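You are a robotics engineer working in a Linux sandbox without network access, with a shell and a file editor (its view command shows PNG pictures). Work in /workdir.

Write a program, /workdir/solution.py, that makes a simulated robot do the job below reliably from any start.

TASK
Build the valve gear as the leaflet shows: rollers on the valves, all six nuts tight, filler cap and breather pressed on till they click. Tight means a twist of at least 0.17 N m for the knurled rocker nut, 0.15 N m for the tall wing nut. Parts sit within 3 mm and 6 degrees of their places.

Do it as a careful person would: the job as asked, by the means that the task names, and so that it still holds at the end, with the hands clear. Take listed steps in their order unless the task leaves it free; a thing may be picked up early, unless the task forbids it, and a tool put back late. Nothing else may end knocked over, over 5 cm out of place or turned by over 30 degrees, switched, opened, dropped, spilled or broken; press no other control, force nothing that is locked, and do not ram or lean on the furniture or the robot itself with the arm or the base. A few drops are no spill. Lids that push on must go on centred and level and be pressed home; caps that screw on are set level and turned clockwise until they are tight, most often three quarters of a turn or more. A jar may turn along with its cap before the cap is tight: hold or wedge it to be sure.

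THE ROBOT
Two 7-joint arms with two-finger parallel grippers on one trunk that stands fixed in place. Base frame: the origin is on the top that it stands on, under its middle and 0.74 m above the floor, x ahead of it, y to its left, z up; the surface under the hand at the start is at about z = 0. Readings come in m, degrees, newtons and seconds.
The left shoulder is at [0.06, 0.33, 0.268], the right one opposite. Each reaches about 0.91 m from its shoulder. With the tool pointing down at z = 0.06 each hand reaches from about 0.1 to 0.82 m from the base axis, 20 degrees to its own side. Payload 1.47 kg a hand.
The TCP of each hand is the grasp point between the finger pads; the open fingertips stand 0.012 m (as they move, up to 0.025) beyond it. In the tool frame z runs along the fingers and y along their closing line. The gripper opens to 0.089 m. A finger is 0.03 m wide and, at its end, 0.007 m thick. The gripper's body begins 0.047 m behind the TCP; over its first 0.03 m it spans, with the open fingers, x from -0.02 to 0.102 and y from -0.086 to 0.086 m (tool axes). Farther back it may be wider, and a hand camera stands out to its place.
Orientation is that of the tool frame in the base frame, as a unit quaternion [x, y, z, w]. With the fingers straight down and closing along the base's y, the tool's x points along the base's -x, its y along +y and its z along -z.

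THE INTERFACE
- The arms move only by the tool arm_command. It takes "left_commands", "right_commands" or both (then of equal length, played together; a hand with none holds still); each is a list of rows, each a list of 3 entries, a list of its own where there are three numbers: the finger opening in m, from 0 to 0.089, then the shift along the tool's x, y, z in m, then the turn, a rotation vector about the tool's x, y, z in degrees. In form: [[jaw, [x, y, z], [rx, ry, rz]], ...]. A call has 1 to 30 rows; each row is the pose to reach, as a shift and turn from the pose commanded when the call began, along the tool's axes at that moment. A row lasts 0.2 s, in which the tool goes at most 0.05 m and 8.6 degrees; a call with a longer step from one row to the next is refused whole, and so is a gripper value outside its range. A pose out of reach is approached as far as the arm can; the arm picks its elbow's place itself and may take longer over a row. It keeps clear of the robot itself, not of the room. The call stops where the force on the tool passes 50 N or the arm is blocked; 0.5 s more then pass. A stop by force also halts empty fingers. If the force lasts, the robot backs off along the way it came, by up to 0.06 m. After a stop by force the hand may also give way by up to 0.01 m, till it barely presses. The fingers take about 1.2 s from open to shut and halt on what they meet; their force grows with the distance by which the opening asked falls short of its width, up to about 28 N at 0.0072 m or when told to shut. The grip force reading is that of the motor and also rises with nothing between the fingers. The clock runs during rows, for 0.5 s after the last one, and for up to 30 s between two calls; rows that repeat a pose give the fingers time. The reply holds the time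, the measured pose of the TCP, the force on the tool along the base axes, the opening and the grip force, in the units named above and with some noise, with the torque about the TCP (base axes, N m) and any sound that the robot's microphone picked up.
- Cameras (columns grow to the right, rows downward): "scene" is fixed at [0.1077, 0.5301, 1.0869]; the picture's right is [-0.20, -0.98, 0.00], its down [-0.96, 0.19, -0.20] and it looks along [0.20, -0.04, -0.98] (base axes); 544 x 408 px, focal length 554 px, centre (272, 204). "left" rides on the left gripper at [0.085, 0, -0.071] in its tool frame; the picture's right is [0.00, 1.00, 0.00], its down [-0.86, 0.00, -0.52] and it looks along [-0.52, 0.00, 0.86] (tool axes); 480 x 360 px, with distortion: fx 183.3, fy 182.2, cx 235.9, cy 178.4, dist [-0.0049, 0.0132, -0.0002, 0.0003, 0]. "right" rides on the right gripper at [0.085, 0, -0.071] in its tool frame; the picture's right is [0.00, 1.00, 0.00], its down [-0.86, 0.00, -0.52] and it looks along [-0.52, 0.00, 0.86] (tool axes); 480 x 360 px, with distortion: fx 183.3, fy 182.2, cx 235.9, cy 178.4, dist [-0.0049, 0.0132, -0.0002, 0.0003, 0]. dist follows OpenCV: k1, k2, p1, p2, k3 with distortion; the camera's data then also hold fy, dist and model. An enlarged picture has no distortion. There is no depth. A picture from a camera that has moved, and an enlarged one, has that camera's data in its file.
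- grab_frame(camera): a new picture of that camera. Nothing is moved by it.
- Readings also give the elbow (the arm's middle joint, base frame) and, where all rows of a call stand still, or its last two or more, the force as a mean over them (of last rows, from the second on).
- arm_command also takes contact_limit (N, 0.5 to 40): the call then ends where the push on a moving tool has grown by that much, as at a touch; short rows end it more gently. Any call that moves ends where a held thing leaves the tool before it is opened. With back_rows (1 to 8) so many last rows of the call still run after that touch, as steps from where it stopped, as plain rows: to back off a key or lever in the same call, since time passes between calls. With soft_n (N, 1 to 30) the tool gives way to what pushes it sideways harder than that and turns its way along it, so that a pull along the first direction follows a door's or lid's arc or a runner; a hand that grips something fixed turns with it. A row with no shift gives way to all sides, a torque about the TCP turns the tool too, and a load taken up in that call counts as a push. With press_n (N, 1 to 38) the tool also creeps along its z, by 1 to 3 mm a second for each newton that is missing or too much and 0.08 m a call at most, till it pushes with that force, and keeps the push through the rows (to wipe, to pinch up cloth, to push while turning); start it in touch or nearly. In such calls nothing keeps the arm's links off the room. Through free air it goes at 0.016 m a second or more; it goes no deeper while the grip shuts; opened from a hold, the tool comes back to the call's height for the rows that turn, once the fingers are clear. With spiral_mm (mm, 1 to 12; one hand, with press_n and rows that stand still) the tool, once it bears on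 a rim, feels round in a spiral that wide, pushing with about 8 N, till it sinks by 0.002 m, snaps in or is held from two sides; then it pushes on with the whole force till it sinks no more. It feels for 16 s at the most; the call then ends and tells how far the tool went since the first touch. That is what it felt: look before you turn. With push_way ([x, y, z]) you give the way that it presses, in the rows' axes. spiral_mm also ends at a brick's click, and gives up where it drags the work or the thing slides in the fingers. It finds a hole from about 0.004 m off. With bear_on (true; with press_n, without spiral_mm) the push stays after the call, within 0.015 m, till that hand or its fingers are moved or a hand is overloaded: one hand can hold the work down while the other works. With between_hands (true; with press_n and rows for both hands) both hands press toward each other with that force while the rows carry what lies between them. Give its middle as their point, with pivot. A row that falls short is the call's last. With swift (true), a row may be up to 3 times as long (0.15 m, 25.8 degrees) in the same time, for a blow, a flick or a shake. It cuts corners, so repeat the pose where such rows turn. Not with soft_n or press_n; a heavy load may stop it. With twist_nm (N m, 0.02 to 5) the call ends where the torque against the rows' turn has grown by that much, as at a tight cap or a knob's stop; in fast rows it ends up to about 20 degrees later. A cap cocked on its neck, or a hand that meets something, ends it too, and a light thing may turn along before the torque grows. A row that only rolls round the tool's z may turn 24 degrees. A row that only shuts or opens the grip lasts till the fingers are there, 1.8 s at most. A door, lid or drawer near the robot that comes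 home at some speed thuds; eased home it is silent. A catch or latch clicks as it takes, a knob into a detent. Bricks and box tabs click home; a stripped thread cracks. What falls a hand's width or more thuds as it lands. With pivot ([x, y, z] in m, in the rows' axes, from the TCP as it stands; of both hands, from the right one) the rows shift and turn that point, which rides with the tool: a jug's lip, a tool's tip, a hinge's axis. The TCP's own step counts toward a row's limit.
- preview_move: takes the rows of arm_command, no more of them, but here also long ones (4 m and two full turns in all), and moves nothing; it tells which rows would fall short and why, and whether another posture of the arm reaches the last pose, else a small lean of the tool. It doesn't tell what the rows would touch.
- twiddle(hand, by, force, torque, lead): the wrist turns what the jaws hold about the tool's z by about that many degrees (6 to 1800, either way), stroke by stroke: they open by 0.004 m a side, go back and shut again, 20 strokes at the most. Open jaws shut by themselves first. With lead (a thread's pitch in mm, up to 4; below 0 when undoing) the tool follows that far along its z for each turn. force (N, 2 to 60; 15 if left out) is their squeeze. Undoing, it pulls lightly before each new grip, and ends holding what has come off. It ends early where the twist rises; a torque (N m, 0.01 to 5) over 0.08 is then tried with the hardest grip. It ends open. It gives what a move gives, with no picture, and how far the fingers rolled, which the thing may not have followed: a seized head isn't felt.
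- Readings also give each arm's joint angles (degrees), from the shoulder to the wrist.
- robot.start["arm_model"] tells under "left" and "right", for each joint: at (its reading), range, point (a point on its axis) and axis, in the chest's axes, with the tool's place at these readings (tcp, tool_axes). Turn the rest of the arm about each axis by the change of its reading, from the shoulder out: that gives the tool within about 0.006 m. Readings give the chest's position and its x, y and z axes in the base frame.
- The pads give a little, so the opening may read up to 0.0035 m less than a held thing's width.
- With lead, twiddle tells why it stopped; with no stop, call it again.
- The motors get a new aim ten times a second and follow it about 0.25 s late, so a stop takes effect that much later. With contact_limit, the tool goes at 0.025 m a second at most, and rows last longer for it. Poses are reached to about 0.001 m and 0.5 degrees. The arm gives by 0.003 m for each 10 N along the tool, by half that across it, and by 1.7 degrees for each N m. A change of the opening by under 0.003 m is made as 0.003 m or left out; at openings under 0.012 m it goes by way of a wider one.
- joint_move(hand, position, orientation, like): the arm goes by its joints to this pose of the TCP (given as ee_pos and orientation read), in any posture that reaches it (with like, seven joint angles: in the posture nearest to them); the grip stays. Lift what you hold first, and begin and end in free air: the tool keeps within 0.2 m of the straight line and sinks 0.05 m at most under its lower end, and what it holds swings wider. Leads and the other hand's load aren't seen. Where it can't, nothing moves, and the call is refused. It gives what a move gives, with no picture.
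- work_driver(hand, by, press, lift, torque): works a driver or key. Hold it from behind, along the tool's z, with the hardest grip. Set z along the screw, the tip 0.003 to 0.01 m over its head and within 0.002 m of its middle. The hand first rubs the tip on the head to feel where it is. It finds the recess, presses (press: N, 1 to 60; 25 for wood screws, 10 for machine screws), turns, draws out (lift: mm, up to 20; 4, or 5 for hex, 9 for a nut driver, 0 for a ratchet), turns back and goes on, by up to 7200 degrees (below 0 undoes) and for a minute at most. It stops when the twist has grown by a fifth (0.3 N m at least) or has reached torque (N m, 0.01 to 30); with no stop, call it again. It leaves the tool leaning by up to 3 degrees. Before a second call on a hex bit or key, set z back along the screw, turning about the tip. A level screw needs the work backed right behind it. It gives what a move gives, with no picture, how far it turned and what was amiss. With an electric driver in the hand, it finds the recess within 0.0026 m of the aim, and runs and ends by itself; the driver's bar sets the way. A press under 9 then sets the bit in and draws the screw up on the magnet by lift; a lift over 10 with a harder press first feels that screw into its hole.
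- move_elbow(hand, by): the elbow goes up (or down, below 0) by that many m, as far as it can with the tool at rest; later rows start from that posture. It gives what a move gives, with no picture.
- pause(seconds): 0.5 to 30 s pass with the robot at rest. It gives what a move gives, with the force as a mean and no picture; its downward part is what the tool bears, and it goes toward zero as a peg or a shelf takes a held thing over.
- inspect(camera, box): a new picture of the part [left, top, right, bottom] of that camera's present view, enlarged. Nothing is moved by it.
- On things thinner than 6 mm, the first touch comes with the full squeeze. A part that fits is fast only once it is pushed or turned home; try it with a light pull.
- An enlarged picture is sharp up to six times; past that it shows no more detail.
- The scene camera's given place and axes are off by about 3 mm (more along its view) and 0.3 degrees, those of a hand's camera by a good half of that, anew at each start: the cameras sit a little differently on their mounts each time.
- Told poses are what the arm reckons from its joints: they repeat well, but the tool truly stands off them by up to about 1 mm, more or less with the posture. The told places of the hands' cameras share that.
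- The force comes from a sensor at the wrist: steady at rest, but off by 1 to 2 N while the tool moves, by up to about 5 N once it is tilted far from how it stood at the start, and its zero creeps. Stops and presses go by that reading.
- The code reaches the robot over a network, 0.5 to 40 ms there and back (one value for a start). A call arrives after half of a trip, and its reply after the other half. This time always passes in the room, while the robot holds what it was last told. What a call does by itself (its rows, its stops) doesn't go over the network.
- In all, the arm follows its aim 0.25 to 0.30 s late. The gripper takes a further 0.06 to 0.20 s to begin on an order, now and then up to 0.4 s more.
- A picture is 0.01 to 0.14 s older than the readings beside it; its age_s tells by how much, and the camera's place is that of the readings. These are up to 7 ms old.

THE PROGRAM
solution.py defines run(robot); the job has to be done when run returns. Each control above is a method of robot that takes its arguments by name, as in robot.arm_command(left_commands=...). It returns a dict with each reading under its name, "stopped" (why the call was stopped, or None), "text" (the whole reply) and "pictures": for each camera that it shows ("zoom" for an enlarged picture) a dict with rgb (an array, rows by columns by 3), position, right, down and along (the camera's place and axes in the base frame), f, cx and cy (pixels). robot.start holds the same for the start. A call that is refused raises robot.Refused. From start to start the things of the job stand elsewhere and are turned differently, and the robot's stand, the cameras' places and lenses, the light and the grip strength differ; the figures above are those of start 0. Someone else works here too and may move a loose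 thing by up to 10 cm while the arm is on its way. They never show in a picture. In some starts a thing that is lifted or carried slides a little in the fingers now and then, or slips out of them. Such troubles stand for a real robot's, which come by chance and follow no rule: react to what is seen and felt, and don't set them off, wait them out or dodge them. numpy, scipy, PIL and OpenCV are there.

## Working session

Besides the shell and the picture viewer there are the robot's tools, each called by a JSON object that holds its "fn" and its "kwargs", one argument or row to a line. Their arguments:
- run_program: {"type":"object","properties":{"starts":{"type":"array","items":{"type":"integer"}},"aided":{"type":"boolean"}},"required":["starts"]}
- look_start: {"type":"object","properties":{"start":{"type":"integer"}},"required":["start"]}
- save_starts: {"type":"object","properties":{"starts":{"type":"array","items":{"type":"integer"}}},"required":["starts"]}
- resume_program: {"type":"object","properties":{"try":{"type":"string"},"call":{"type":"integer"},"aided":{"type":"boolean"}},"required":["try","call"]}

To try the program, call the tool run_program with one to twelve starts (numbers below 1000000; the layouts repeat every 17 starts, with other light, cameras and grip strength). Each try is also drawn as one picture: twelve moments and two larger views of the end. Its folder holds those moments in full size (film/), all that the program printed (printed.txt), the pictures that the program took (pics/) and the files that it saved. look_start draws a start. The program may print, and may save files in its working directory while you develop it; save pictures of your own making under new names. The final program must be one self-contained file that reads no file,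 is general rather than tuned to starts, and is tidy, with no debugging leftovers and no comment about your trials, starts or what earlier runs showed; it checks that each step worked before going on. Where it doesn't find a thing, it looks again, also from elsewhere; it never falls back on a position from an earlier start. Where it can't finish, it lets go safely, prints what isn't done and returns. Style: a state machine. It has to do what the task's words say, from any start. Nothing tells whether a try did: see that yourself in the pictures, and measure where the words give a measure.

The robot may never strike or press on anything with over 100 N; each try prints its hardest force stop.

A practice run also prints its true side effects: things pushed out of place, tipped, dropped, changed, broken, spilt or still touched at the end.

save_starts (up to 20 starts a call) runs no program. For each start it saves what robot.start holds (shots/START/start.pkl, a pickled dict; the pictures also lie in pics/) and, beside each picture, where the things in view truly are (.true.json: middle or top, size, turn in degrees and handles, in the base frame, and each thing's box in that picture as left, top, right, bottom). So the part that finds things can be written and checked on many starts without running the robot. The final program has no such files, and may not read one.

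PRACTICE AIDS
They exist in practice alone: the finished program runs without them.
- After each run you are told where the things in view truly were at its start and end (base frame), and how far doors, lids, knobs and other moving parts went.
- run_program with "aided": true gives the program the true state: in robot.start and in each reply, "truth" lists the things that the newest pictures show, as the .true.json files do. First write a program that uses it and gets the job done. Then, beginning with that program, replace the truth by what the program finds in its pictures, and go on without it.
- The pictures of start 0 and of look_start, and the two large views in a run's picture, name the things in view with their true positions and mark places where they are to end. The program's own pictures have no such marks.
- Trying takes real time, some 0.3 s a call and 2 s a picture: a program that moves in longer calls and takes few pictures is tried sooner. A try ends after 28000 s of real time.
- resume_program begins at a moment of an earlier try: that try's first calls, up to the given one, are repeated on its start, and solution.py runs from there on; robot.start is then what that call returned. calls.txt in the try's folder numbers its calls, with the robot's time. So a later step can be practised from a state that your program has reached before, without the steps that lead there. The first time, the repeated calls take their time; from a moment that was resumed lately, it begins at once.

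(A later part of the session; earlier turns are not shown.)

```bash
cd /workdir; sed -n '385,412p' runs/026_start87/log.txt | cut -c1-200; awk '$1>1026 && $1<1056 || /^refused/ && p {print; p=1; next} {p=0}' runs/026_start87/trace.txt | cut -c1-220; echo; awk '$1>1095 && $1<1130' runs/026_start87/trace.txt | cut -c1-200;  awk '$1>790 && $1<970' runs/026_start87/trace.txt | cut -c1-200; sed -n '290,312p' runs/026_start88/log.txt | cut -c1-200
```

```text
view failed no clear way leads there
view failed no clear way leads there
view failed no clear way leads there
TROUBLE MEASURE the camera cannot be brought there
1087 cpu121 RECOVER 8 knurled nut
1092 cpu121 CHOOSE 8 knurled nut
1092 cpu121 MEASURE 8 knurled nut
view failed no clear way leads there
view failed no clear way leads there
view failed no clear way leads there
view failed no clear way leads there
TROUBLE MEASURE the camera cannot be brought there
1094 cpu124 RECOVER 8 knurled nut
1099 cpu124 CHOOSE 8 knurled nut
1099 cpu124 MEASURE 8 knurled nut
view failed no clear way leads there
view failed no clear way leads there
view failed no clear way leads there
view failed no clear way leads there
TROUBLE MEASURE the camera cannot be brought there
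1100 cpu127 RECOVER 8 knurled nut
1105 cpu127 CHOOSE 8 knurled nut
1105 cpu127 MEASURE 8 knurled nut
view failed no clear way leads there
view failed no clear way leads there
view failed no clear way leads there
view failed no clear way leads there
TROUBLE MEASURE the camera cannot be brought there
1027.0 783 l n10 {'contact_limit': 12} (24.8,103.3,60.3) yaw 36.3 tilt 19.2v w0.0224 F[0.1, -0.2, -0.9] T[0.04, 0.05, -0.01] q[64, -3, 1, 160, -136, -28, -119] 
1027.9 783 l n2  (23.9,103.7,85.2) yaw 36.3 tilt 19.2v w0.0224 F[-0.1, -0.3, -0.4] T[0.06, 0.0, -0.01] q[64, -8, 4, 158, -142, -33, -109] 
1032.6 789 l n18  (354.5,39.4,71.6) yaw 60.6 tilt 22.3v w0.0224 F[0.2, -0.8, -0.9] T[0.11, 0.04, -0.04] q[40, 30, -15, 112, -139, -49, -124] 
1036.5 792 l n17 {'contact_limit': 3} (354.6,38.3,30.6) yaw 60.6 tilt 22.3v w0.0224 F[0.1, -0.4, 0.3] T[0.05, 0.02, 0.01] q[37, 34, -13, 113, -136, -44, -128] stopped in row 17 (left hand): the force on the tool changed 
1037.8 792 l n2  (354.6,38.3,30.5) yaw 60.6 tilt 22.3v w0.0335 F[0.0, -0.3, 0.1] T[0.06, -0.01, 0.01] q[37, 34, -13, 113, -136, -44, -128] 
1039.5 793 l n6  (354.3,38.5,80.8) yaw 60.6 tilt 22.3v w0.0335 F[-0.1, -0.4, -0.5] T[0.03, 0.01, 0.0] q[40, 28, -15, 112, -140, -50, -122] 
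1041.3 794 l n5  (340.8,-3.9,121.9) yaw 60.1 tilt 7.4v w0.0397 F[-0.1, -0.4, -0.6] T[0.06, 0.01, -0.01] q[62, 33, -23, 93, -158, -61, -90] 
1046.3 799 l n10 {'contact_limit': 10} (345.6,-2.5,161.2) yaw 60.1 tilt 7.4v w0.0397 F[0.1, -0.5, -0.3] T[0.09, 0.01, -0.01] q[62, 31, -24, 90, -160, -67, -89] 
1047.8 800 l n4  (374.5,44.0,123.0) yaw 60.1 tilt 7.2v w0.0397 F[-0.1, -0.6, -0.8] T[0.1, 0.01, 0.0] q[55, 31, -24, 96, -159, -61, -98] 
1052.7 805 l n10 {'contact_limit': 10} (379.3,45.6,162.4) yaw 60.1 tilt 7.1v w0.0397 F[-0.2, -0.7, -0.8] T[0.12, -0.01, -0.01] q[55, 29, -25, 93, -161, -66, -96] 
1054.2 806 l n4  (340.0,-3.9,121.6) yaw 59.6 tilt 7.1v w0.0397 F[0.2, -0.3, -0.4] T[0.07, 0.03, 0.0] q[61, 33, -22, 94, -159, -61, -90] 

1098.8 845 l n10 {'contact_limit': 10} (343.5,-1.4,161.7) yaw 58.3 tilt 6.9v w0.0397 F[0.0, -0.5, -0.5] T[0.09, -0.01, -0.02] q[62, 30, -23, 92, -161, -65, -90] 
1100.3 846 l n4  (372.8,45.5,122.4) yaw 58.3 tilt 6.9v w0.0397 F[-0.1, -0.7, -0.9] T[0.1, 0.0, -0.01] q[55, 31, -23, 97, -160, -60, -99] 
1105.4 851 l n10 {'contact_limit': 10} (377.0,47.3,162.2) yaw 58.3 tilt 6.9v w0.0397 F[-0.2, -0.6, -0.6] T[0.1, -0.01, -0.01] q[55, 28, -24, 94, -161, -65, -98] 
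1106.9 852 l n4  (338.4,-3.1,122.3) yaw 57.8 tilt 7.0v w0.0397 F[0.1, -0.6, -0.2] T[0.1, 0.02, -0.01] q[61, 32, -22, 95, -160, -60, -91] 
1112.0 857 l n10 {'contact_limit': 10} (342.9,-1.2,161.6) yaw 57.8 tilt 7.0v w0.0397 F[-0.1, -0.5, -0.7] T[0.09, 0.0, -0.02] q[61, 30, -22, 91, -161, -66, -90] 
1114.6 859 l n9  (382.6,-65.6,242.9) yaw 11.6 tilt 26.5v w0.0297 F[0.2, -0.5, -0.1] T[0.06, 0.03, -0.02] q[42, 34, -7, 72, -148, -74, -139] 
1119.5 864 l n13  (323.2,339.6,242.6) yaw 55.4 tilt 26.8v w0.0297 F[-0.2, -0.7, -0.4] T[0.08, -0.03, 0.02] q[14, -12, -38, 131, -159, -64, -155] 
1124.2 869 l n0 joint_move [  14.  -12.  -38.  131. -159.   -1. -155.] (535.6,505.7,264.0) yaw 88.0 tilt 57.6v w0.0297 F[0.0, -0.3, -0.5] T[0.06, -0.06, 0.04] q[13, -12, -38, 131, -158, -1, -155] 
1125.5 870 l n0 joint_move [  14.  -12.  -38.  131. -159.   30. -155.] (577.4,594.1,363.8) yaw 120.1 tilt 85.7v w0.0297 F[0.3, -1.1, -0.4] T[0.05, -0.05, 0.14] q[11, -11, -36, 131, -159, 30, -154] 
1128.0 871 l n0 joint_move [ 36. -30. -20. 142. -70.  51. -91.] (511.4,335.4,322.4) yaw -148.2 tilt 51.7v w0.0297 F[0.1, -0.4, -0.6] T[0.09, -0.04, 0.04] q[34, -29, -18, 143, -69, 50, -91] 
1129.9 872 l n0 joint_move [ 51. -42.  -9. 150. -11.  65. -48.] (294.8,146.8,245.2) yaw -96.4 tilt 7.2v w0.0297 F[0.0, -0.7, -0.2] T[0.11, 0.0, 0.01] q[52, -42, -9, 150, -12, 66, -47] 
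792.0 632 l n5 {'press_n': 6, 'push_way': [-0.0019824539819618694, 0.0002660609279525012, 0.9999979995418949], 'spiral_mm': 3} (240.2,22.4,132.6) yaw -14.9 tilt 0.7v w0.0227 F[0.5, -1.0, 0.3] T[0.1, -
963.5 740 l n2  (240.4,21.6,134.7) yaw -155.5 tilt 0.7v w0.03 F[0.1, 0.0, -0.5] T[0.02, 0.01, 0.0] q[46, -14, 14, 148, 5, 46, -100] 
965.2 741 l n6  (240.3,21.6,184.9) yaw -155.5 tilt 0.7v w0.03 F[0.1, -0.7, -0.3] T[0.12, 0.03, -0.01] q[46, -19, 13, 143, 6, 56, -101] 
967.7 742 l n10 {'contact_limit': 10} (240.4,21.2,225.3) yaw -155.5 tilt 0.7v w0.03 F[-0.2, -0.1, -0.3] T[0.02, -0.01, 0.01] q[46, -22, 12, 138, 6, 63, -101] 
969.2 743 l n4  (280.2,26.3,224.3) yaw -155.2 tilt 8.1v w0.04 F[-0.1, -0.3, -0.4] T[0.08, -0.01, -0.01] q[43, -14, 13, 131, -3, 68, -98] 
  true 
  hold 448 <(288.7,512.5,112.2) yaw -164.7 tilt 0.2 m87 e0.63 t0.92> [-0.  -0.1  0.2] [-0.  0.  0.] <(287.7,511.6,110.4) yaw -165.0 tilt 1.1 m98 e0.70 t0.94> [-1.4 -0.3  2. ] [-0.1  1.2  0.3]
  head <(289.1,492.8,0.8) yaw -0.3 tilt 0.3 m524 e0.55 t0.66> [ 0.3 -0.2  0.4] error 1.0
  lowered 0 to 10.6 [-0.5 -0.1 -0.9] [0.04, -0.05, 0.01] stopped in row 7 (left hand): the force on the tool changed by as much as was asked; the commanded pose now lies on the row's line, as far alon
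917 cpu99 FASTEN 8 knurled nut
  twiddle (290.8,512.5,138.4) yaw -68.0 tilt 1.3v 12.3 879.0 the grip shut on nothing 
  twiddle (291.2,512.8,138.4) yaw -68.0 tilt 1.2v 12.3 0.0 the jaws are shut, and hold nothing 
  twiddle (291.2,512.8,138.4) yaw -68.0 tilt 1.2v 12.3 0.0 the jaws are shut, and hold nothing 
  twiddle (291.2,512.8,138.4) yaw -68.0 tilt 1.2v 12.3 0.0 the jaws are shut, and hold nothing 
  twiddle (291.2,512.8,138.4) yaw -68.0 tilt 1.2v 12.3 0.0 the jaws are shut, and hold nothing 
  twiddle (291.2,512.8,138.4) yaw -68.0 tilt 1.2v 12.3 0.0 the jaws are shut, and hold nothing 
TROUBLE FASTEN the knurled nut does not get tight
993 cpu99 RECOVER 8 knurled nut
996 cpu99 CHOOSE 8 knurled nut
996 cpu99 MEASURE 8 knurled nut
  examined knurled nut [462, 464] <(289.0,512.2,99.6) yaw -24.0 tilt 1.6 m211 e0.78 t0.93> from (290.2,513.8,106.7) yaw 82.0 tilt 1.5
999 cpu101 PLAN 8 knurled nut
  plan seat (289.0,512.9,130.6) yaw -99.0 tilt 0.0v G (0.0,0.0,31.0) yaw -75.0 tilt 0.0v w 0.022 open 0.034 0.1
999 cpu101 PICK 8 knurled nut
  swing (234.9,576.6,199.4) yaw -72.3 tilt 25.1v [ -14.  -51.  -53.  153.  -15.   60. -118.] -> (289.0,512.9,175.6) yaw -99.0 tilt 0.0v [ 43. -13. -72. 126. 166. -59.  60.] 2
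  pre-grasp 471 <(289.4,512.6,99.6) yaw -23.9 tilt 0.0 m99 e0.70 t0.96> [ 0.3 -0.4  0. ]
  gripped 0.0224 [ 1.1 -0.3 -0.5] [0.2 0.3 0.2]
1017 cpu102 FASTEN 8 knurled nut
```

```bash
cd /workdir; grep -n -B3 "TROUBLE" runs/026_start89/log.txt | grep -v "true\|^--" | cut -c1-200; grep -n -B3 "TROUBLE PICK the arm" runs/026_start{86,91,92}/log.txt | grep -v "true\|^--" | cut -c6-220
```

```text
210-  hold 362 <(240.9,382.3,146.9) yaw 0.3 tilt 0.3 m83 e0.54 t0.49> [-0.5  0.1  0.2] [ 0.   0.2 -0.4] <(242.6,382.1,146.1) yaw 0.4 tilt 0.9 m87 e0.55 t0.50> [-1.7 -0.1  1.6] [ 0.7  0.3 -0.7]
211-  head <(240.1,442.4,-0.3) yaw 0.0 tilt 0.0 m606 e0.47 t0.73> [-0.1 -0.2 -0.4] error 1.0
212:TROUBLE FIT the arm fell short by 0.041 m: None
217-  hold 369 <(240.6,383.6,148.5) yaw -0.1 tilt 0.4 m81 e0.53 t0.50> [-0.1  0.1  0.1] [ 0.   0.1 -0. ] <(241.4,383.1,148.1) yaw -0.4 tilt 1.7 m82 e0.53 t0.50> [-0.8 -0.3  0.8] [ 1.5  0.1 -0.3]
218-  head <(240.3,442.6,-0.3) yaw 0.0 tilt 0.1 m569 e0.47 t0.74> [ 0.1  0.  -0.4] error 1.3
219:TROUBLE FIT the arm fell short by 0.043 m: None
342-  plan move (126.1,404.7,34.9) yaw 73.8 tilt 33.6v G (2.0,3.4,34.7) yaw 60.0 tilt 33.8v w 0.022 open 0.03 7.6
343-951 cpu124 PICK 9 knurled nut
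344-  swing (101.4,489.5,84.0) yaw -90.6 tilt 28.3v [ -28.  -65.  -74.  164.  -40.   80. -139.] -> (126.1,404.7,79.9) yaw 73.8 tilt 33.6v [-71. -47.   7. 159.   8. 102.   5.] 1
345:TROUBLE PICK the arm fell short by 0.100 m: None
351-  plan move (125.3,412.9,31.2) yaw 88.8 tilt 33.6v G (3.1,11.5,31.0) yaw 75.0 tilt 33.8v w 0.022 open 0.034 8.9
352-964 cpu125 PICK 9 knurled nut
353-  swing (126.7,415.3,103.2) yaw 85.8 tilt 33.8v [-97. -39.  29. 169.  22.  82.  -3.] -> (125.3,412.9,76.2) yaw 88.8 tilt 33.6v [-98. -51.  21. 159.  17. 104.  -1.] 1
354:TROUBLE PICK the arm fell short by 0.101 m: None
386-  plan move (127.3,408.8,29.6) yaw 73.8 tilt 22.4v G (4.1,7.1,29.4) yaw 60.0 tilt 22.5v w 0.022 open 0.034 10.3
387-1209 cpu129 PICK 8 knurled nut
388-  swing (240.0,423.2,175.7) yaw -94.9 tilt 1.1v [ 13. -71. -34. 167. -34.  82. -89.] -> (127.3,408.8,74.6) yaw 73.8 tilt 22.4v [  -3.  -30.  -43.  150.  172.  -72. -141.] 2
389:TROUBLE PICK the arm fell short by 0.034 m: None
436-  plan move (125.3,412.9,31.2) yaw 88.8 tilt 33.6v G (3.1,11.5,31.0) yaw 75.0 tilt 33.8v w 0.022 open 0.034 11.5
437-1449 cpu136 PICK 7 knurled nut
438-  swing (239.3,462.5,175.3) yaw -89.0 tilt 0.7v [  -4.  -59.  -30.  165.  -26.   72. -102.] -> (125.3,412.9,76.2) yaw 88.8 tilt 33.6v [-71. -48.  -2. 160.   8. 100.  16.] 1
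439:TROUBLE PICK the arm fell short by 0.102 m: None
450-  plan move (121.4,415.7,29.1) yaw -76.3 tilt 44.9v G (0.0,15.2,28.9) yaw -90.0 tilt 45.0v w 0.022 open 0.034 12.1
451-1457 cpu137 PICK 7 knurled nut
452-  swing (126.5,435.2,211.0) yaw 88.5 tilt 33.6v [-72. -42.  -2. 155.   7.  99.  15.] -> (121.4,415.7,74.1) yaw -76.3 tilt 44.9v [ -27.  -63.  -54.  158.   -9.  101. -122.] 1
453:TROUBLE PICK the arm fell short by 0.102 m: None
510-  hold 768 <(240.0,443.3,80.8) yaw -179.9 tilt 0.3 m910 e0.69 t0.93> [0.2 0.1 0.1] [-0.1 -0.1 -0. ] <(240.1,443.3,81.1) yaw -179.9 tilt 0.6 m909 e0.69 t0.93> [ 0.2  0.2 -0.2] [-0.4 -0.1 -0.1]
511-  head <(239.2,442.4,-1.1) yaw 0.2 tilt 0.3 m10 e0.46 t0.41> [-1.  -0.2 -1.2] error 0.9
512-  lowered 1 to 16.8 [3.  1.2 1. ] [-0.16, 0.29, -0.04] stopped in row 11 (left hand): the force on the tool changed by as much as was asked; the commanded pose now lies on the row's line, as far a
513:TROUBLE FIT the gasket does not go home
654-2220 cpu168 PICK 1 filler cap
655-  swing (239.7,383.4,190.7) yaw 57.4 tilt 0.3v [-73. -85.  39. 164.  40.  97.  -5.] -> (229.2,230.2,93.8) yaw 1.7 tilt 0.4v [-40. -94.  43. 160.  46. 108. -24.] 1
656-  pre-grasp 1070 <(230.1,229.9,21.4) yaw 17.2 tilt 0.4 m225 e0.82 t0.99> [ 0.7 -0.2  0.2]
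657:TROUBLE PICK the fingers were stopped 0.023 m short of the filler cap
026_start86/log.txt-113-  plan seat (138.5,242.8,26.2) yaw 173.9 tilt 22.8v G (3.0,0.0,26.2) yaw 180.0 tilt 22.5v w 0.058 open 0.07 6.4
026_start86/log.txt-114-248 cpu47 PICK 16 pushrod guide
026_start86/log.txt-115-  swing (187.6,231.5,130.2) yaw 87.0 tilt 28.3v [ 39. -47. -29. 169.   0.  73. 105.] -> (138.5,242.8,71.2) yaw 173.9 tilt 22.8v [  30.  -24.   -1.  141. -171.  -84.   21.] 2
026_start86/log.txt:116:TROUBLE PICK the arm fell short by 0.064 m: stopped in row 6 (left hand): the arm was blocked (arm near the robot's body); the commanded pose is now the measured one
026_start86/log.txt-122-  plan seat (138.5,242.8,26.2) yaw 173.9 tilt 22.8v G (3.0,0.0,26.2) yaw 180.0 tilt 22.5v w 0.058 open 0.07 7.1
026_start86/log.txt-123-266 cpu48 PICK 16 pushrod guide
026_start86/log.txt-124-  swing (142.9,242.2,102.2) yaw 173.9 tilt 23.0v [  53.   -3.  -26.  153. -171.  -51.   14.] -> (138.5,242.8,71.2) yaw 173.9 tilt 22.8v [  28.  -14.   -2.  145. -172.  -71.   16.] 1
026_start86/log.txt:125:TROUBLE PICK the arm fell short by 0.030 m: None
026_start86/log.txt-131-  plan move (133.6,225.2,27.0) yaw -96.1 tilt 0.3v G (-0.0,-18.0,27.0) yaw -90.0 tilt 0.0v w 0.016 open 0.028 7.1
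026_start86/log.txt-132-275 cpu49 PICK 16 pushrod guide
026_start86/log.txt-133-  swing (159.2,240.4,138.2) yaw 174.0 tilt 22.9v [  40.   -6.  -13.  149. -172.  -59.   16.] -> (133.7,225.2,72.0) yaw -96.1 tilt 0.3v [  11.  -44.   23.  155. -163.  -67.  105.] 1
026_start86/log.txt:134:TROUBLE PICK the arm fell short by 0.033 m: None
026_start91/log.txt-136-  plan seat (185.3,302.9,29.9) yaw -128.6 tilt 22.5v G (-1.0,-0.0,29.9) yaw 180.0 tilt 22.5v w 0.058 open 0.066 7.4
026_start91/log.txt-137-318 cpu58 PICK 15 pushrod guide
026_start91/log.txt-138-  swing (234.2,312.9,132.1) yaw -133.5 tilt 12.4v [  37.  -54.  -24.  170.  -25.   75. -100.] -> (185.2,302.9,74.9) yaw -128.6 tilt 22.5v [ -17.  -22.   -1.  139. -168.  -82.   30.] 2
026_start91/log.txt:139:TROUBLE PICK the arm fell short by 0.018 m: stopped in row 7 (left hand): the arm was blocked (arm near the robot's body); the commanded pose is now the measured one
026_start92/log.txt-304-  plan move (166.9,376.3,30.0) yaw 67.5 tilt 33.6v G (-8.4,-8.4,29.9) yaw -135.0 tilt 33.8v w 0.022 open 0.03 7.8
026_start92/log.txt-305-1181 cpu92 PICK 7 knurled nut
026_start92/log.txt-306-  swing (111.5,464.9,52.7) yaw -85.2 tilt 46.9v [ -21.  -56.  -95.  161.  -32.   73. -143.] -> (167.0,376.2,75.0) yaw 67.5 tilt 33.6v [-45. -46.  -2. 159.  10.  98.  20.] 1
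026_start92/log.txt:307:TROUBLE PICK the arm fell short by 0.029 m: None
```

```bash
cd /workdir; ls; ls dev dev/src; wc -l dev/src/*; diff -r dev/src dev/src_026 && echo same
```

```text
dev
pics
py
runs
shots
solution.py
start0
v
dev:
__pycache__
base.py
both.sh
build.py
calib0.py
calib1.py
colours.pkl
d1.py
d2.py
d3.py
d4.py
d5.py
d6.py
d7.py
d8.py
d9.py
dv.py
e1.py
e2.py
e3.py
e_close.py
e_rivals.py
e_score.py
e_spot.py
ed.py
fails022.pkl
flip.py
geo.py
ih.py
k12.npy
kin.py
lg.sh
lib.py
lint.py
mont.py
plans022.pkl
probe.pkl
reg.py
resume.py
rnd.py
sim.py
src
src_022
src_024
src_025
src_026
t.py
t1.py
t2.py
t3.py
t4.py
t_survey.py
tr.sh
truth.pkl
vt.py
x1.py

dev/src:
10_math.py
15_dbg.py
20_shapes.py
30_tables.py
40_vision.py
45_bench.py
47_search.py
50_arm.py
55_moves.py
60_plan.py
70_job.py
   100 dev/src/10_math.py
    39 dev/src/15_dbg.py
   230 dev/src/20_shapes.py
   198 dev/src/30_tables.py
   253 dev/src/40_vision.py
   175 dev/src/45_bench.py
   258 dev/src/47_search.py
   141 dev/src/50_arm.py
   252 dev/src/55_moves.py
   241 dev/src/60_plan.py
   541 dev/src/70_job.py
  2428 total
same
```

```bash
cd /workdir; cat dev/src/70_job.py
```

```text
# ---------------------------------------------------------------- the job

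class State(Enum):
    GET_READY = auto()
    SEARCH = auto()
    IDENTIFY = auto()
    CHOOSE = auto()
    MEASURE = auto()
    PLAN = auto()
    PICK = auto()
    LAY_DOWN = auto()
    FIT = auto()
    FASTEN = auto()
    CHECK = auto()
    RECOVER = auto()
    FINISH = auto()


PATIENCE = 20  # how many setbacks one part may take


class Job:
    """The state machine: each state is a method that does its step, checks it and names the next state."""

    def __init__(self, robot):
        self.bench = Bench([Chain(robot.start, side).foot for side in ("left", "right")])
        self.arm, self.idle_arm = Arm(robot, "left", self.bench), Arm(robot, "right", self.bench)
        self.steps = [(kind, seat) for kind in LEAFLET_ORDER for seat in kind.seats]
        self.part = self.stance = self.origin = self.lost_at = None
        self.to_seat, self.eyes = True, []  # whether the part is bound for its seat; where the bench was searched from
        self.searches = self.setbacks = self.retries = 0  # since a part was last found, fitted, picked

    @property
    def kind(self):
        return self.steps[0][0]

    @property
    def seat(self):
        return self.bench.station @ self.steps[0][1]

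    @property
    def is_on_stud(self):
        """Whether the chosen part is a nut that is on its stud already."""
        T = self.part.T
        return self.to_seat and self.kind.torque > 0 and span(T[:2, 3], self.seat[:2, 3]) < 0.003 and tilt_of(T) < 12

    def run(self, state=State.GET_READY):
        while state:
            say(f"{self.arm.reply['t']:.0f} cpu{_time.process_time():.0f} {state.name} {len(self.steps)} {self.part.kind.name if self.part else ''}")  #DBG
            checkpoint(self, state)  #DBG
            try:
                state = getattr(self, state.name.lower())()
            except Trouble as trouble:
                say('TROUBLE', state.name, trouble)  #DBG
                self.setbacks += 1
                state = None if state is State.FINISH else State.RECOVER if self.setbacks < PATIENCE else State.FINISH
        if self.steps:
            left = Counter(kind.name for kind, _ in self.steps)
            print("Not done:", ", ".join(f"{name} ({count})" for name, count in left.items()))

    # -- finding the station and the parts

    def get_ready(self):
        arm, bench = self.arm, self.bench
        self.idle_arm.travel(shift(0.25, -0.6, 0.36) @ tool_down(150))
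        for x, y in ((0.36, 0.3), (0.36, 0.05), (0.36, 0.52), (0.44, 0.2)):
            arm.travel(shift(x, y, 0.42) @ tool_down(180, 20))
            wide = arm.picture()
            station = find_station(wide)
            if station is not None:
                bench.station, bench.leaflet, arm.chain.wall = station, find_leaflet(wide, station), station @ WALL
                say('leaflet', show(bench.leaflet))  #DBG
                break
        else:
            raise Trouble("the head is not in sight")
        bench.parts = [Part(kind, bench.station @ home) for kind in LEAFLET_ORDER for home in kind.homes]
        self.spot(wide, [COVERS, GASKETS])
        views = []
        for yaw in (180, 90, 0, 270):
            views.append(arm.look(corners(HEAD, bench.station), 0.27, 0.0, [v.eye for v in views[-1:]], yaw, at=HEAD))
        bench.station, arm.mount = calibrate(views, bench.station)
        say('calibrated', show(bench.station), (arm.mount[:3, 3] / MM).round(1))  #DBG
        for part, home in zip(bench.parts, (home for kind in LEAFLET_ORDER for home in kind.homes)):
            part.T = bench.station @ home
        return State.SEARCH

    def search(self):
        """Looks the bench over, each time from other places; after the first time, only till nothing is missing."""
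        arm, bench, earlier = self.arm, self.bench, list(self.eyes)
        grid = carry(bench.station, box_of_shifts((340, 340, 0), 20) + 0.012 * Z)
        grid = grid[bench.within(grid) & bench.covers(grid) & (grid[:, 0] > -0.02) & (HEAD.solids.at(bench.station).distance(grid) > 0)]
        close = np.linalg.norm(grid[:, None] - grid, axis=2) < 0.13
        urge = np.ones(len(grid))
        if self.lost_at is not None:
            urge += 20 * np.exp(-0.5 * (np.linalg.norm(grid - self.lost_at, axis=1) / 0.07) ** 2)
        self.searches, self.setbacks = self.searches + 1, self.setbacks + 1
        if self.searches > 1:
            bench.mirages = []
        while (close @ urge).max() > 2.5 and (not earlier or bench.missing()):
            i = np.argmax((close @ urge) * (1 - 0.5 * np.linalg.norm(grid - arm.T[:3, 3], axis=1)))
            targets = grid[close[i] & (urge > 0)]
            urge[close[i]] = np.maximum(0, urge[close[i]] - 0.35)
            try:
                picture = arm.look(np.vstack([targets, grid[i]]), 0.33, 0.06, earlier[-12:], opening=0.03)
            except Trouble:
                urge[close[i]] = 0
                continue
            self.eyes.append(picture.eye)
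            self.spot(picture, self.sought())
            seen = np.ones(len(grid), bool)
            for offset in (0.03 * X, -0.03 * X, 0.03 * Y, -0.03 * Y):
                seen &= picture.inside(picture.project(grid + offset)) & ~picture.hand.hide(grid + offset, picture.eye)
            fixed = bench.solids(*bench.loose())
            urge[seen & ~fixed.hide(grid + 0.015 * Z, picture.eye)] = 0
        self.lost_at = None
        if self.searches > 1 and bench.missing():
            self.search_station()
        return State.IDENTIFY

    def search_station(self):
        """Notes guesses at where a missing part is: on a stand, in its seat or somewhere on the head."""
        bench = self.bench
        picture = self.arm.look(corners(HEAD, bench.station), 0.25, 0.01, self.eyes[-1:], opening=0.03, at=HEAD)
        self.eyes.append(picture.eye)
        for kind in bench.missing():
            stands = [bench.station @ home for home in kind.homes] + ([self.seat] if kind is self.kind else [])
            guesses = guesses_on_head(picture, kind, bench) if kind.is_small else []
            for guess in guesses + [Part(kind, T, 0.7) for T in stands]:
                bench.note(guess)

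    def sought(self, *also):
        """The kinds that an unknown thing may be: those that are missing, and small ones that may have been moved."""
        return [kind for kind in LEAFLET_ORDER if kind in (*also, *self.bench.missing())
                or kind.is_small and not kind.homes and self.bench.loose(kind)]

    def spot(self, picture, kinds):
        """Notes the parts that a picture just taken shows, enlarging each small thing to tell what it is."""
        bench, tried, more = self.bench, [], True
        while more:
            more = False
            for pixel, length, choice in list(sightings(picture, bench, kinds)):
                point = picture.on_level(pixel, 0.01)
                if (not choice or not bench.covers(point[None])[0]
                        or any(span(pixel, at) < 4 and set(choice) <= set(others) for at, others in tried)):
                    continue
                tried.append((pixel, choice))
                view = self.arm.picture(point[None], length / 2 * MM + 0.02) if choice[0].is_small else picture
                part = recognised([view], choice, point, length, bench, bench.solids(*bench.unsure()))
                more |= bench.note(part) and part.is_sure

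    def identify(self):
        """While a part is missing, takes a close look at the things that may be it."""
        bench = self.bench
        say('known:', *(f'{p.kind.name[-5:]} {(p.centre / MM).round().astype(int).tolist()} {p.clarity:.2f};' for p in bench.loose() if not p.kind.homes))  #DBG
        doubtful = [part for part in bench.loose() if not part.is_sure or not part.measured and not part.stands
                    and (bench.surplus(part.kind) > 0 or self.searches > 2)]
        if bench.missing() and doubtful:
            self.examine(min(doubtful, key=lambda part: abs(part.clarity - 1) - 0.3 * (part.kind in bench.missing())))
            return State.IDENTIFY
        bench.parts = [part for part in bench.parts if part.is_sure]
        if bench.missing() and self.searches < 2:
            return State.SEARCH
        if not bench.loose(self.kind):
            raise Trouble(f"no {self.kind.name} is in sight")
        self.searches = 0
        return State.CHOOSE

    def choose(self):
        if not self.steps or self.setbacks >= PATIENCE:
            return State.FINISH
        parts = self.bench.loose(self.kind)
        if not parts:
            return State.SEARCH
        self.part = min(parts, key=lambda part: (span(part.centre, self.seat[:3, 3]) > 0.06,
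                                                 part.setbacks - part.measured - part.clarity))
        self.to_seat = True
        return State.MEASURE

    def measure(self):
        """Finds the exact pose of the chosen part, and of the parts beside it."""
        kind = self.part.kind
        for part in [self.part] + self.bench.neighbours(self.part, 0.03):
            if not part.measured and (part is self.part or not part.stands):
                self.examine(part)
            if self.part not in self.bench.loose(kind):
                return State.CHOOSE
        return State.PLAN

    def examine(self, part):
        """Fits a part to close pictures from several sides. It may turn out to be another kind, or not to be there."""
        arm, bench, kind, shape = self.arm, self.bench, part.kind, part.shape
        others, pictures = bench.solids(part, *bench.unsure()), []

        def look():
            pictures.append(arm.look(corners(part.shape, part.T), 0.17 + 1.2 * shape.reach, 0.015 if part.is_sure else 0.03,
                                     [p.eye for p in pictures], at=part, opening=0.04))

        look()
        look()
        fit = standing_fit(pictures, part, others) if part.stands else full_fit(pictures, kind, part.centre, bench, others)
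        say('  examined', kind.name, [p.name for p in pictures], fit, 'from', show(part.T))  #DBG
        found = Part(kind, tidied(kind, fit.T), fit.clarity(kind))
        if found.clarity < 1.2 and kind.is_small:
            other = recognised(pictures, [k for k in self.sought(kind) if k.is_small], part.centre, 50, bench, others)
            found = max(found, other, key=lambda guess: guess.clarity)
        bench.forget(part)
        is_possible = found.stands or not found.kind.is_small or bench.can_lie(found)
        if not is_possible: say('  impossible', found.kind.name, show(found.T), found.clarity)  #DBG
        if bench.is_known(found) or not found.is_sure or not is_possible:
            self.lost_at = part.centre if part.is_sure else self.lost_at
            return
        bench.mirages.pop()
        bench.parts.append(part)
        part.kind, part.T, part.clarity, part.measured = found.kind, found.T, found.clarity, True
        if tilt_of(part.T) > 2:
            look()
            fit = polished(pictures, part.shape, [part.T], bench, others)
            part.T = tidied(part.kind, fit.T)
            say('  third view', pictures[-1].name, fit)  #DBG
        part.T = shift(z=max(0.0, -carry(part.T, part.shape.cloud)[:, 2].min())) @ part.T

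    # -- taking a part

    def plan(self):
        """Chooses a grasp: straight to the seat if one serves, else by way of a free spot, else a neighbour first."""
        arm, bench, part = self.arm, self.bench, self.part
        if self.to_seat and sits(part.kind, part.T, self.seat) and (part.is_fast or not part.kind.fastening):
            return self.next_step()
        if self.is_on_stud:
            part.T = shift(*self.seat[:2, 3], part.T[2, 3]) @ turn(Z, yaw_of(part.T))
        beside = [other for other in bench.neighbours(part, 0.03) if other.measured]
        on_top = [other for other in beside if lies_on(other, part)]
        if not on_top:
            self.stance = at_part(arm, part, self.seat if self.to_seat else None)
            if self.stance:
                self.to_seat = self.stance.to_seat
                say('  plan', 'seat' if self.to_seat else 'move', show(self.stance.T), 'G', show(self.stance.G), 'w', self.stance.width, 'open', self.stance.opening, round(self.stance.cost, 1))  #DBG
                return State.PICK
        part.setbacks, part.measured = part.setbacks + 1, False
        if not beside or part.setbacks > 3:
            raise Trouble(f"no grasp reaches the {part.kind.name}")
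        self.part, self.to_seat = (on_top or beside)[0], False
        return State.MEASURE

    def pick(self):
        arm, bench, part, grasp = self.arm, self.bench, self.part, self.stance
        bench.failed_tools.append(grasp.T)
        is_on_stud = self.is_on_stud
        then = seat_path(part.kind, grasp.T)[1:] if is_on_stud else [grasp.T]
        arm.travel(shift(z=0.03) @ lifted(grasp.T, 0.015), then, grasp.opening)
        picture, others = arm.picture(corners(part.shape, part.T), 0.015), bench.solids(part)
        start = slide([picture], part.shape, part.T, box_of_shifts((2, 2, 0), 1), 0.8, others)
        fit = Fit.of([picture], part.shape, start, stiffness((1.5, 1.5, 0.3, 0.1, 0.1, 1.5)), others, prior=part.T)
        say('  pre-grasp', picture.name, fit, ((fit.T[:3, 3] - part.T[:3, 3]) / MM).round(1))  #DBG
        part.measured = False
        if fit.edges < part.kind.plain - 0.1:
            bench.failed_tools.pop()
            raise Trouble(f"the {part.kind.name} is no longer where it was")
        tool, part.T = fit.T @ inverse(part.T) @ grasp.T, fit.T
        arm.go(shift(z=0.012) @ lifted(tool, 0.015))
        if not arm.feel(lifted(tool, 0.015), 5, 0.004):
            arm.feel(tool, 5, 0.003)
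        if arm.off(tool) > 0.003:
            raise Trouble(f"the fingers were stopped {arm.off(tool):.3f} m short of the {part.kind.name}")
        arm.jaw(0.0)
        say('  gripped', arm.width, arm.force, ((arm.T[:3, 3] - tool[:3, 3]) / MM).round(1))  #DBG
        if not grasp.width - 0.005 < arm.width < grasp.width + (0.003 if self.to_seat else 0.007):
            raise Trouble(f"the fingers did not close on the {part.kind.name}")
        hold = inverse(arm.T) @ tool @ inverse(grasp.G)
        hold[1, 3] = inverse(grasp.G)[1, 3]
        arm.load, arm.hold, arm.held_width = part, hold, grasp.width
        self.origin, self.retries = part.T, 0
        if is_on_stud:
            return State.FASTEN
        if arm.feel(shift(z=0.03) @ arm.aim, 12, 0.004):
            raise Trouble(f"the {part.kind.name} did not come up")
        bench.failed_tools.pop()
        arm.go(shift(z=0.025) @ arm.aim)
        self.measure_hold()
        return State.FIT if self.to_seat else State.LAY_DOWN

    def measure_hold(self, margin=0.015):
        """Finds how the part sits in the fingers, which it may have slid in; gives the picture."""
        arm, part = self.arm, self.arm.load
        shape, others = part.shape, self.bench.solids(part)
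        if arm.width < arm.held_width - 0.0055:
            raise Trouble(f"the {part.kind.name} has slipped")
        picture = arm.picture(corners(shape, part.T), margin)
        fit = Fit.of([picture], shape, part.T, stiffness((0.6, 0.2, 0.3, 0.2, 0.2, 0.5), arm.T), others)
        poses = [about_centre(shape, part.T, arm.T[:3, 1] * a) for a in (0, -6, 6, -14, 14, -25, 25, -40, 40)]
        poses = best_shifts([picture], shape, poses, box_of_shifts((12, 0, 12), 1.5, arm.T), 1.2, others, 2)
        slid = best_of([Fit.of([picture], shape, T, stiffness((4, 0.4, 4, 1, 8, 2), arm.T), others) for T in poses]
                       + [Fit.of([picture], shape, part.T, stiffness((3, 1, 3, 3, 6, 3), arm.T), others,
                                 tolerances=(4, 4, 3, 3, 2, 2, 1.5, 1, 0.7, 0.5))])
        say('  true', true_of(picture, part))  #DBG
        say('  hold', picture.name, *(f'{f} {((inverse(arm.T) @ f.T - arm.hold)[:3, 3] / MM).round(1)} {spin_of(inverse(arm.T) @ f.T @ inverse(arm.hold)).round(1)}' for f in (fit, slid)))  #DBG
        if slid.merit > fit.merit + (0 if fit.edges < min(part.kind.plain, slid.edges - 0.18) else 70):
            self.to_seat &= part.stands or span(spin_of(slid.T @ inverse(fit.T))) < 12
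            fit = slid
        if fit.edges < part.kind.plain - 0.2:
            raise Trouble(f"the {part.kind.name} does not show in the fingers")
        arm.hold, part.T = inverse(arm.T) @ fit.T, fit.T
        return picture

    def let_go(self, opening, rise=0.05):
        self.arm.load = None
        self.arm.jaw(opening)
        self.arm.go(shift(z=rise) @ self.arm.aim, step=0.015)

    def lay_down(self):
        """Lays the part on a free spot, to take it better from there."""
        arm, part, found = self.arm, self.arm.load, at_rest(self.arm)
        if not found:
            raise Trouble(f"there is no place to lay the {part.kind.name}")
        self.bench.failed_tools.append(found.T)
        arm.travel(shift(z=0.04) @ found.T, [found.T])
        arm.feel(shift(z=-0.002) @ found.T, 3, 0.003)
        say('  laid', show(part.T), arm.force)  #DBG
        self.bench.failed_tools.pop()
        part.T, part.moves = self.bench.levelled(part.shape, part.T), part.moves + 1
        self.setbacks += 1
        self.let_go(found.opening)
        return State.CHOOSE

    # -- fitting a part

    def fit(self):
        """Lines the part up over its seat by sight and lowers it until it bears."""
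        arm, bench, part, kind = self.arm, self.bench, self.part, self.kind
        self.stance = at_seat(arm, kind, self.seat, inverse(arm.hold), arm.held_width, Relief(bench.solids(part)), 3 * MM)
        if not self.stance:
            return State.LAY_DOWN
        path = seat_path(kind, self.stance.T)
        arm.travel(path[0], path[1:])
        seat, arm.sounds = self.seat, ""
        for attempt in range(2):
            seat = self.line_up(seat)
            target = shift(z=kind.fall or -0.002) @ seat @ inverse(arm.hold)
            arm.feel(target, 6)
            height = part.T[2, 3] - seat[2, 3]
            say(f'  lowered {attempt} to {height / MM:.1f}', arm.force, arm.reply['left_torque'], arm.reply['stopped'])  #DBG
            wanted = kind.entry - 0.002 if kind.fastening else kind.fall + 0.002
            wiggle = np.linspace(0.5, 2.5, 25) * np.sin(np.linspace(0, 6 * np.pi, 25))
            for options in ({"spiral_mm": 3}, {"turns": wiggle}):
                if height > wanted and not kind.fall and not (kind.is_round and "turns" in options):
                    arm.push(6, **options)
                    height = part.T[2, 3] - seat[2, 3]
                    say(f'  {list(options)[0]} to {height / MM:.1f}', arm.reply['stopped'], arm.force)  #DBG
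            if height < wanted:
                return State.FASTEN
            arm.go(shift(z=kind.entry + 0.006 - height) @ arm.aim, step=0.01)
        raise Trouble(f"the {kind.name} does not go home")

    def line_up(self, seat):
        """Brings the part just above its seat, measuring both in one picture; gives the seat as seen from there."""
        arm, bench, part, kind = self.arm, self.bench, self.part, self.kind
        over = shift(z=kind.entry + 0.005)
        for _ in range(4):
            seat = nearest_likeness(kind, seat, part.T)
            tool = over @ seat @ inverse(arm.hold)
            arm.go(pose((*tool[:2, 3], max(tool[2, 3], arm.T[2, 3])), tool[:3, :3]), step=0.02)
            if arm.off(tool) > 0.003 and arm.feel(tool, 4, 0.004):
                arm.go(shift(z=0.01) @ arm.aim)
            picture = self.measure_hold(0.04)
            if not self.to_seat:
                raise Trouble(f"the {kind.name} has turned in the fingers")
            head = Fit.of([picture], HEAD, bench.station, stiffness((1.5, 1.5, 0.5, 0.15, 0.15, 0.2)), bench.solids(HEAD))
            seat = nearest_likeness(kind, head.T @ self.steps[0][1], part.T)
            error = np.abs(corners(part.shape, over @ seat) - corners(part.shape, part.T))[:, :2].max()
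            say('  head', head, ((head.T - bench.station)[:3, 3] / MM).round(1), f'error {error / MM:.1f}')  #DBG
            if error < 0.003:
                arm.go(over @ seat @ inverse(arm.hold))
                return seat
        raise Trouble(f"the {kind.name} cannot be lined up")

    def fasten(self):
        """Makes the part fast or just lets it go; one that has to fall the last bit is then measured anew."""
        if self.kind.fastening:
            getattr(self, self.kind.fastening)()
        else:
            self.let_go(self.stance.opening)
        if self.kind.fall:
            self.part.T, self.setbacks = shift(z=-self.kind.fall / 2) @ self.part.T, self.setbacks + 1
            return State.MEASURE
        return State.CHECK

    def twiddle(self):
        """Runs a knurled nut down its stud till it is tight."""
        arm, part = self.arm, self.part
        arm.load = None
        for _ in range(6):
            reply = arm.call("twiddle", hand=arm.side, by=1800, lead=NUT_PITCH / MM, torque=self.kind.torque + 0.05)
            say('  twiddle', show(arm.T), f'{((arm.T @ arm.hold)[2, 3] - self.seat[2, 3]) / MM:.1f}', reply.get('fingers rolled'), reply['stopped'], arm.sounds)  #DBG
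            part.T, part.is_fast = arm.T @ arm.hold, "torque asked for" in (reply["stopped"] or "")
            if part.is_fast:
                break
        self.let_go(max(self.stance.opening, arm.width))
        if not part.is_fast:
            raise Trouble(f"the {part.kind.name} does not get tight")

    def strokes(self):
        """Screws a wing nut down by half turns, taking the fingers off and back in between, till it is tight."""
        arm, part, axis = self.arm, self.part, self.arm.aim
        arm.load = None
        for _ in range(30):
            gone = wrap(spin_of(inverse(axis) @ arm.aim)[2] - 90) + 90
            if gone > 150:
                axis, gone = shift(z=-WING_PITCH / 2) @ axis, gone - 180
                arm.jaw(0.02)
                arm.rows([(0.02, (0, 0, -0.02), (0, 0, 0))] * 2)
                if arm.T[2, 3] < axis[2, 3] + 0.015:
                    break
                arm.rows([(0.02, (0, 0, 0), (0, 0, -19.9 * k)) for k in range(1, 10)])
                arm.go(axis @ turn(Z, gone))
                arm.jaw(0.0)
            if arm.width < 0.003:
                break
            turns = np.linspace(0, min(180 - gone, 179.5), 10)[1:]
            reply = arm.rows([(0.0, (0, 0, WING_PITCH * a / 360), (0, 0, a)) for a in turns], twist_nm=0.1)
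            say('  stroke', show(arm.T), f'{((arm.T @ arm.hold)[2, 3] - self.seat[2, 3]) / MM:.1f}', arm.force, arm.torque, (reply['stopped'] or '')[:60])  #DBG
            part.is_fast = bool(reply["stopped"]) and self.nip_up()
            part.T = arm.T @ arm.hold
            if part.is_fast:
                break
        self.let_go(0.02)
        if not part.is_fast:
            raise Trouble(f"the {part.kind.name} does not get tight")

    def nip_up(self):
        """Turns on in small steps; tells whether the twist at rest has passed that of a tight nut."""
        arm = self.arm
        for _ in range(10):
            arm.rows([(0.0, (0, 0, 0), (0, 0, min(k, 3))) for k in range(1, 7)])
            twist = arm.torque[2] + np.cross(arm.T[:3, 3] - self.seat[:3, 3], arm.force)[2]
            say('   nip', show(arm.T), arm.force, arm.torque, f'{twist:.3f}', arm.reply['stopped'], arm.sounds)  #DBG
            if arm.torque[2] > self.kind.torque + 0.06:
                return True
        return False

    def press(self):
        """Presses the part on till it clicks: in the fingers and, if that does not do, with their shut tips."""
        arm, part = self.arm, self.part
        part.is_fast = self.clicks(15, 20, 25)
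        part.T = pose((*part.T[:2, 3], self.seat[2, 3]), part.T[:3, :3])
        self.let_go(self.stance.opening, 0.04)
        if part.is_fast:
            return
        tips = pose(carry(part.T, (0, 0, part.shape.cloud[:, 2].max() + fingertip(0.0))), arm.aim[:3, :3])
        arm.jaw(0.0)
        arm.go(shift(z=0.016) @ tips)
        arm.feel(shift(z=-0.004) @ tips, 4)
        part.is_fast = arm.T[2, 3] < tips[2, 3] + 0.007 and self.clicks(25, 31, 37)
        arm.go(shift(z=0.04) @ arm.aim, step=0.015)
        if not part.is_fast:
            raise Trouble(f"the {part.kind.name} does not click")

    def clicks(self, *forces):
        """Presses down ever harder, till the click is heard; tells whether it was."""
        for force in forces:
            if "snap" not in self.arm.sounds:
                self.arm.push(force)
                say('  press', force, f'{(self.part.T[2, 3] - self.seat[2, 3]) / MM:.1f} {self.arm.T[2, 3] / MM:.1f}', self.arm.force, self.arm.sounds)  #DBG
        return "snap" in self.arm.sounds

    def check(self):
        """Looks whether the part, now let go, sits in its place; if that is not plain, also from other sides."""
        arm, part, kind = self.arm, self.part, self.kind
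        seat, others = nearest_likeness(kind, self.seat, part.T), self.bench.solids(part)
        part.T, pictures = seat, [arm.picture(corners(part.shape, seat), 0.02)]
        while True:
            slack = (1.5, 1.5, 1, 1, 1, 4) if len(pictures) == 1 else (3, 3, 3, 3, 3, 6)
            fit = Fit.of(pictures, part.shape, seat, stiffness(slack), others)
            say('  check', [p.name for p in pictures], fit, ((fit.T - seat)[:3, 3] / MM).round(1), true_of(pictures[-1], part))  #DBG
            if fit.edges > kind.plain - 0.05 and sits(kind, fit.T, seat):
                return self.next_step()
            if len(pictures) == 3:
                raise Trouble(f"the {kind.name} does not sit in its place")
            eyes = [picture.eye for picture in pictures]
            pictures.append(arm.look(corners(part.shape, seat), 0.17 + part.shape.reach, 0.015, eyes, at=part))

    def next_step(self):
        self.part.fitted, self.part, self.setbacks = True, None, 0
        self.steps.pop(0)
        return State.CHOOSE

    # -- when a step has failed

    def recover(self):
        """Goes on with the part if it is still in the fingers; else takes the hand away and looks for the part."""
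        arm, bench, part = self.arm, self.bench, self.arm.load
        if bench.station is None:
            return State.GET_READY
        if part:
            arm.jaw(0.0)
            say('  holding', arm.width, arm.sounds, show(arm.T))  #DBG
        if part and arm.width > 0.002:
            self.retries += 1
            if arm.T[2, 3] < 0.2 and arm.feel(shift(z=0.04) @ arm.aim, 12, 0.004):
                self.let_go(min(arm.width + 0.008, WIDEST))
                return State.CHOOSE
            is_sound = arm.width > arm.held_width - 0.0055
            return State.FIT if is_sound and self.to_seat and self.retries % 3 == 1 else State.LAY_DOWN
        arm.load = None
        if part:
            self.lose(part)
        elif self.part in bench.parts:
            self.part.setbacks += 0.5
            if self.part.setbacks > 2.5 and not self.part.stands and not self.part.is_fast:
                bench.forget(self.part)
        if arm.T[2, 3] < 0.2:
            if not part and arm.opening < 0.001 < arm.width:
                arm.jaw(min(arm.width + 0.008, WIDEST))
            arm.feel(arm.aim @ shift(z=-0.04), 10, 0.005)
        return State.IDENTIFY if part else State.CHOOSE

    def lose(self, part):
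        """Notes where a part that has left the fingers is to be looked for: first where it may have dropped straight in."""
        self.bench.parts.remove(part)
        self.bench.mirages, self.lost_at, self.part = [], part.centre * (1, 1, 0), None
        for T in (self.origin, nearest_likeness(part.kind, self.seat, part.T) if part.kind is self.kind else self.origin):
            if span(T[:2, 3], part.T[:2, 3]) < 0.04:
                self.bench.note(Part(part.kind, T, 1.0))

    def finish(self):
        """Puts down whatever is still in the fingers and takes the hand clear of the work."""
        arm = self.arm
        if arm.load:
            with suppress(Trouble):
                self.lay_down()
        if arm.load:
            with suppress(Trouble):
                arm.feel(shift(z=-arm.aim[2, 3]) @ arm.aim, 4, 0.005)
            self.let_go(min(arm.width + 0.012, WIDEST))
        arm.go(raised(arm.aim, 0.25))
        return None


def run(robot):
    Job(robot).run()
```

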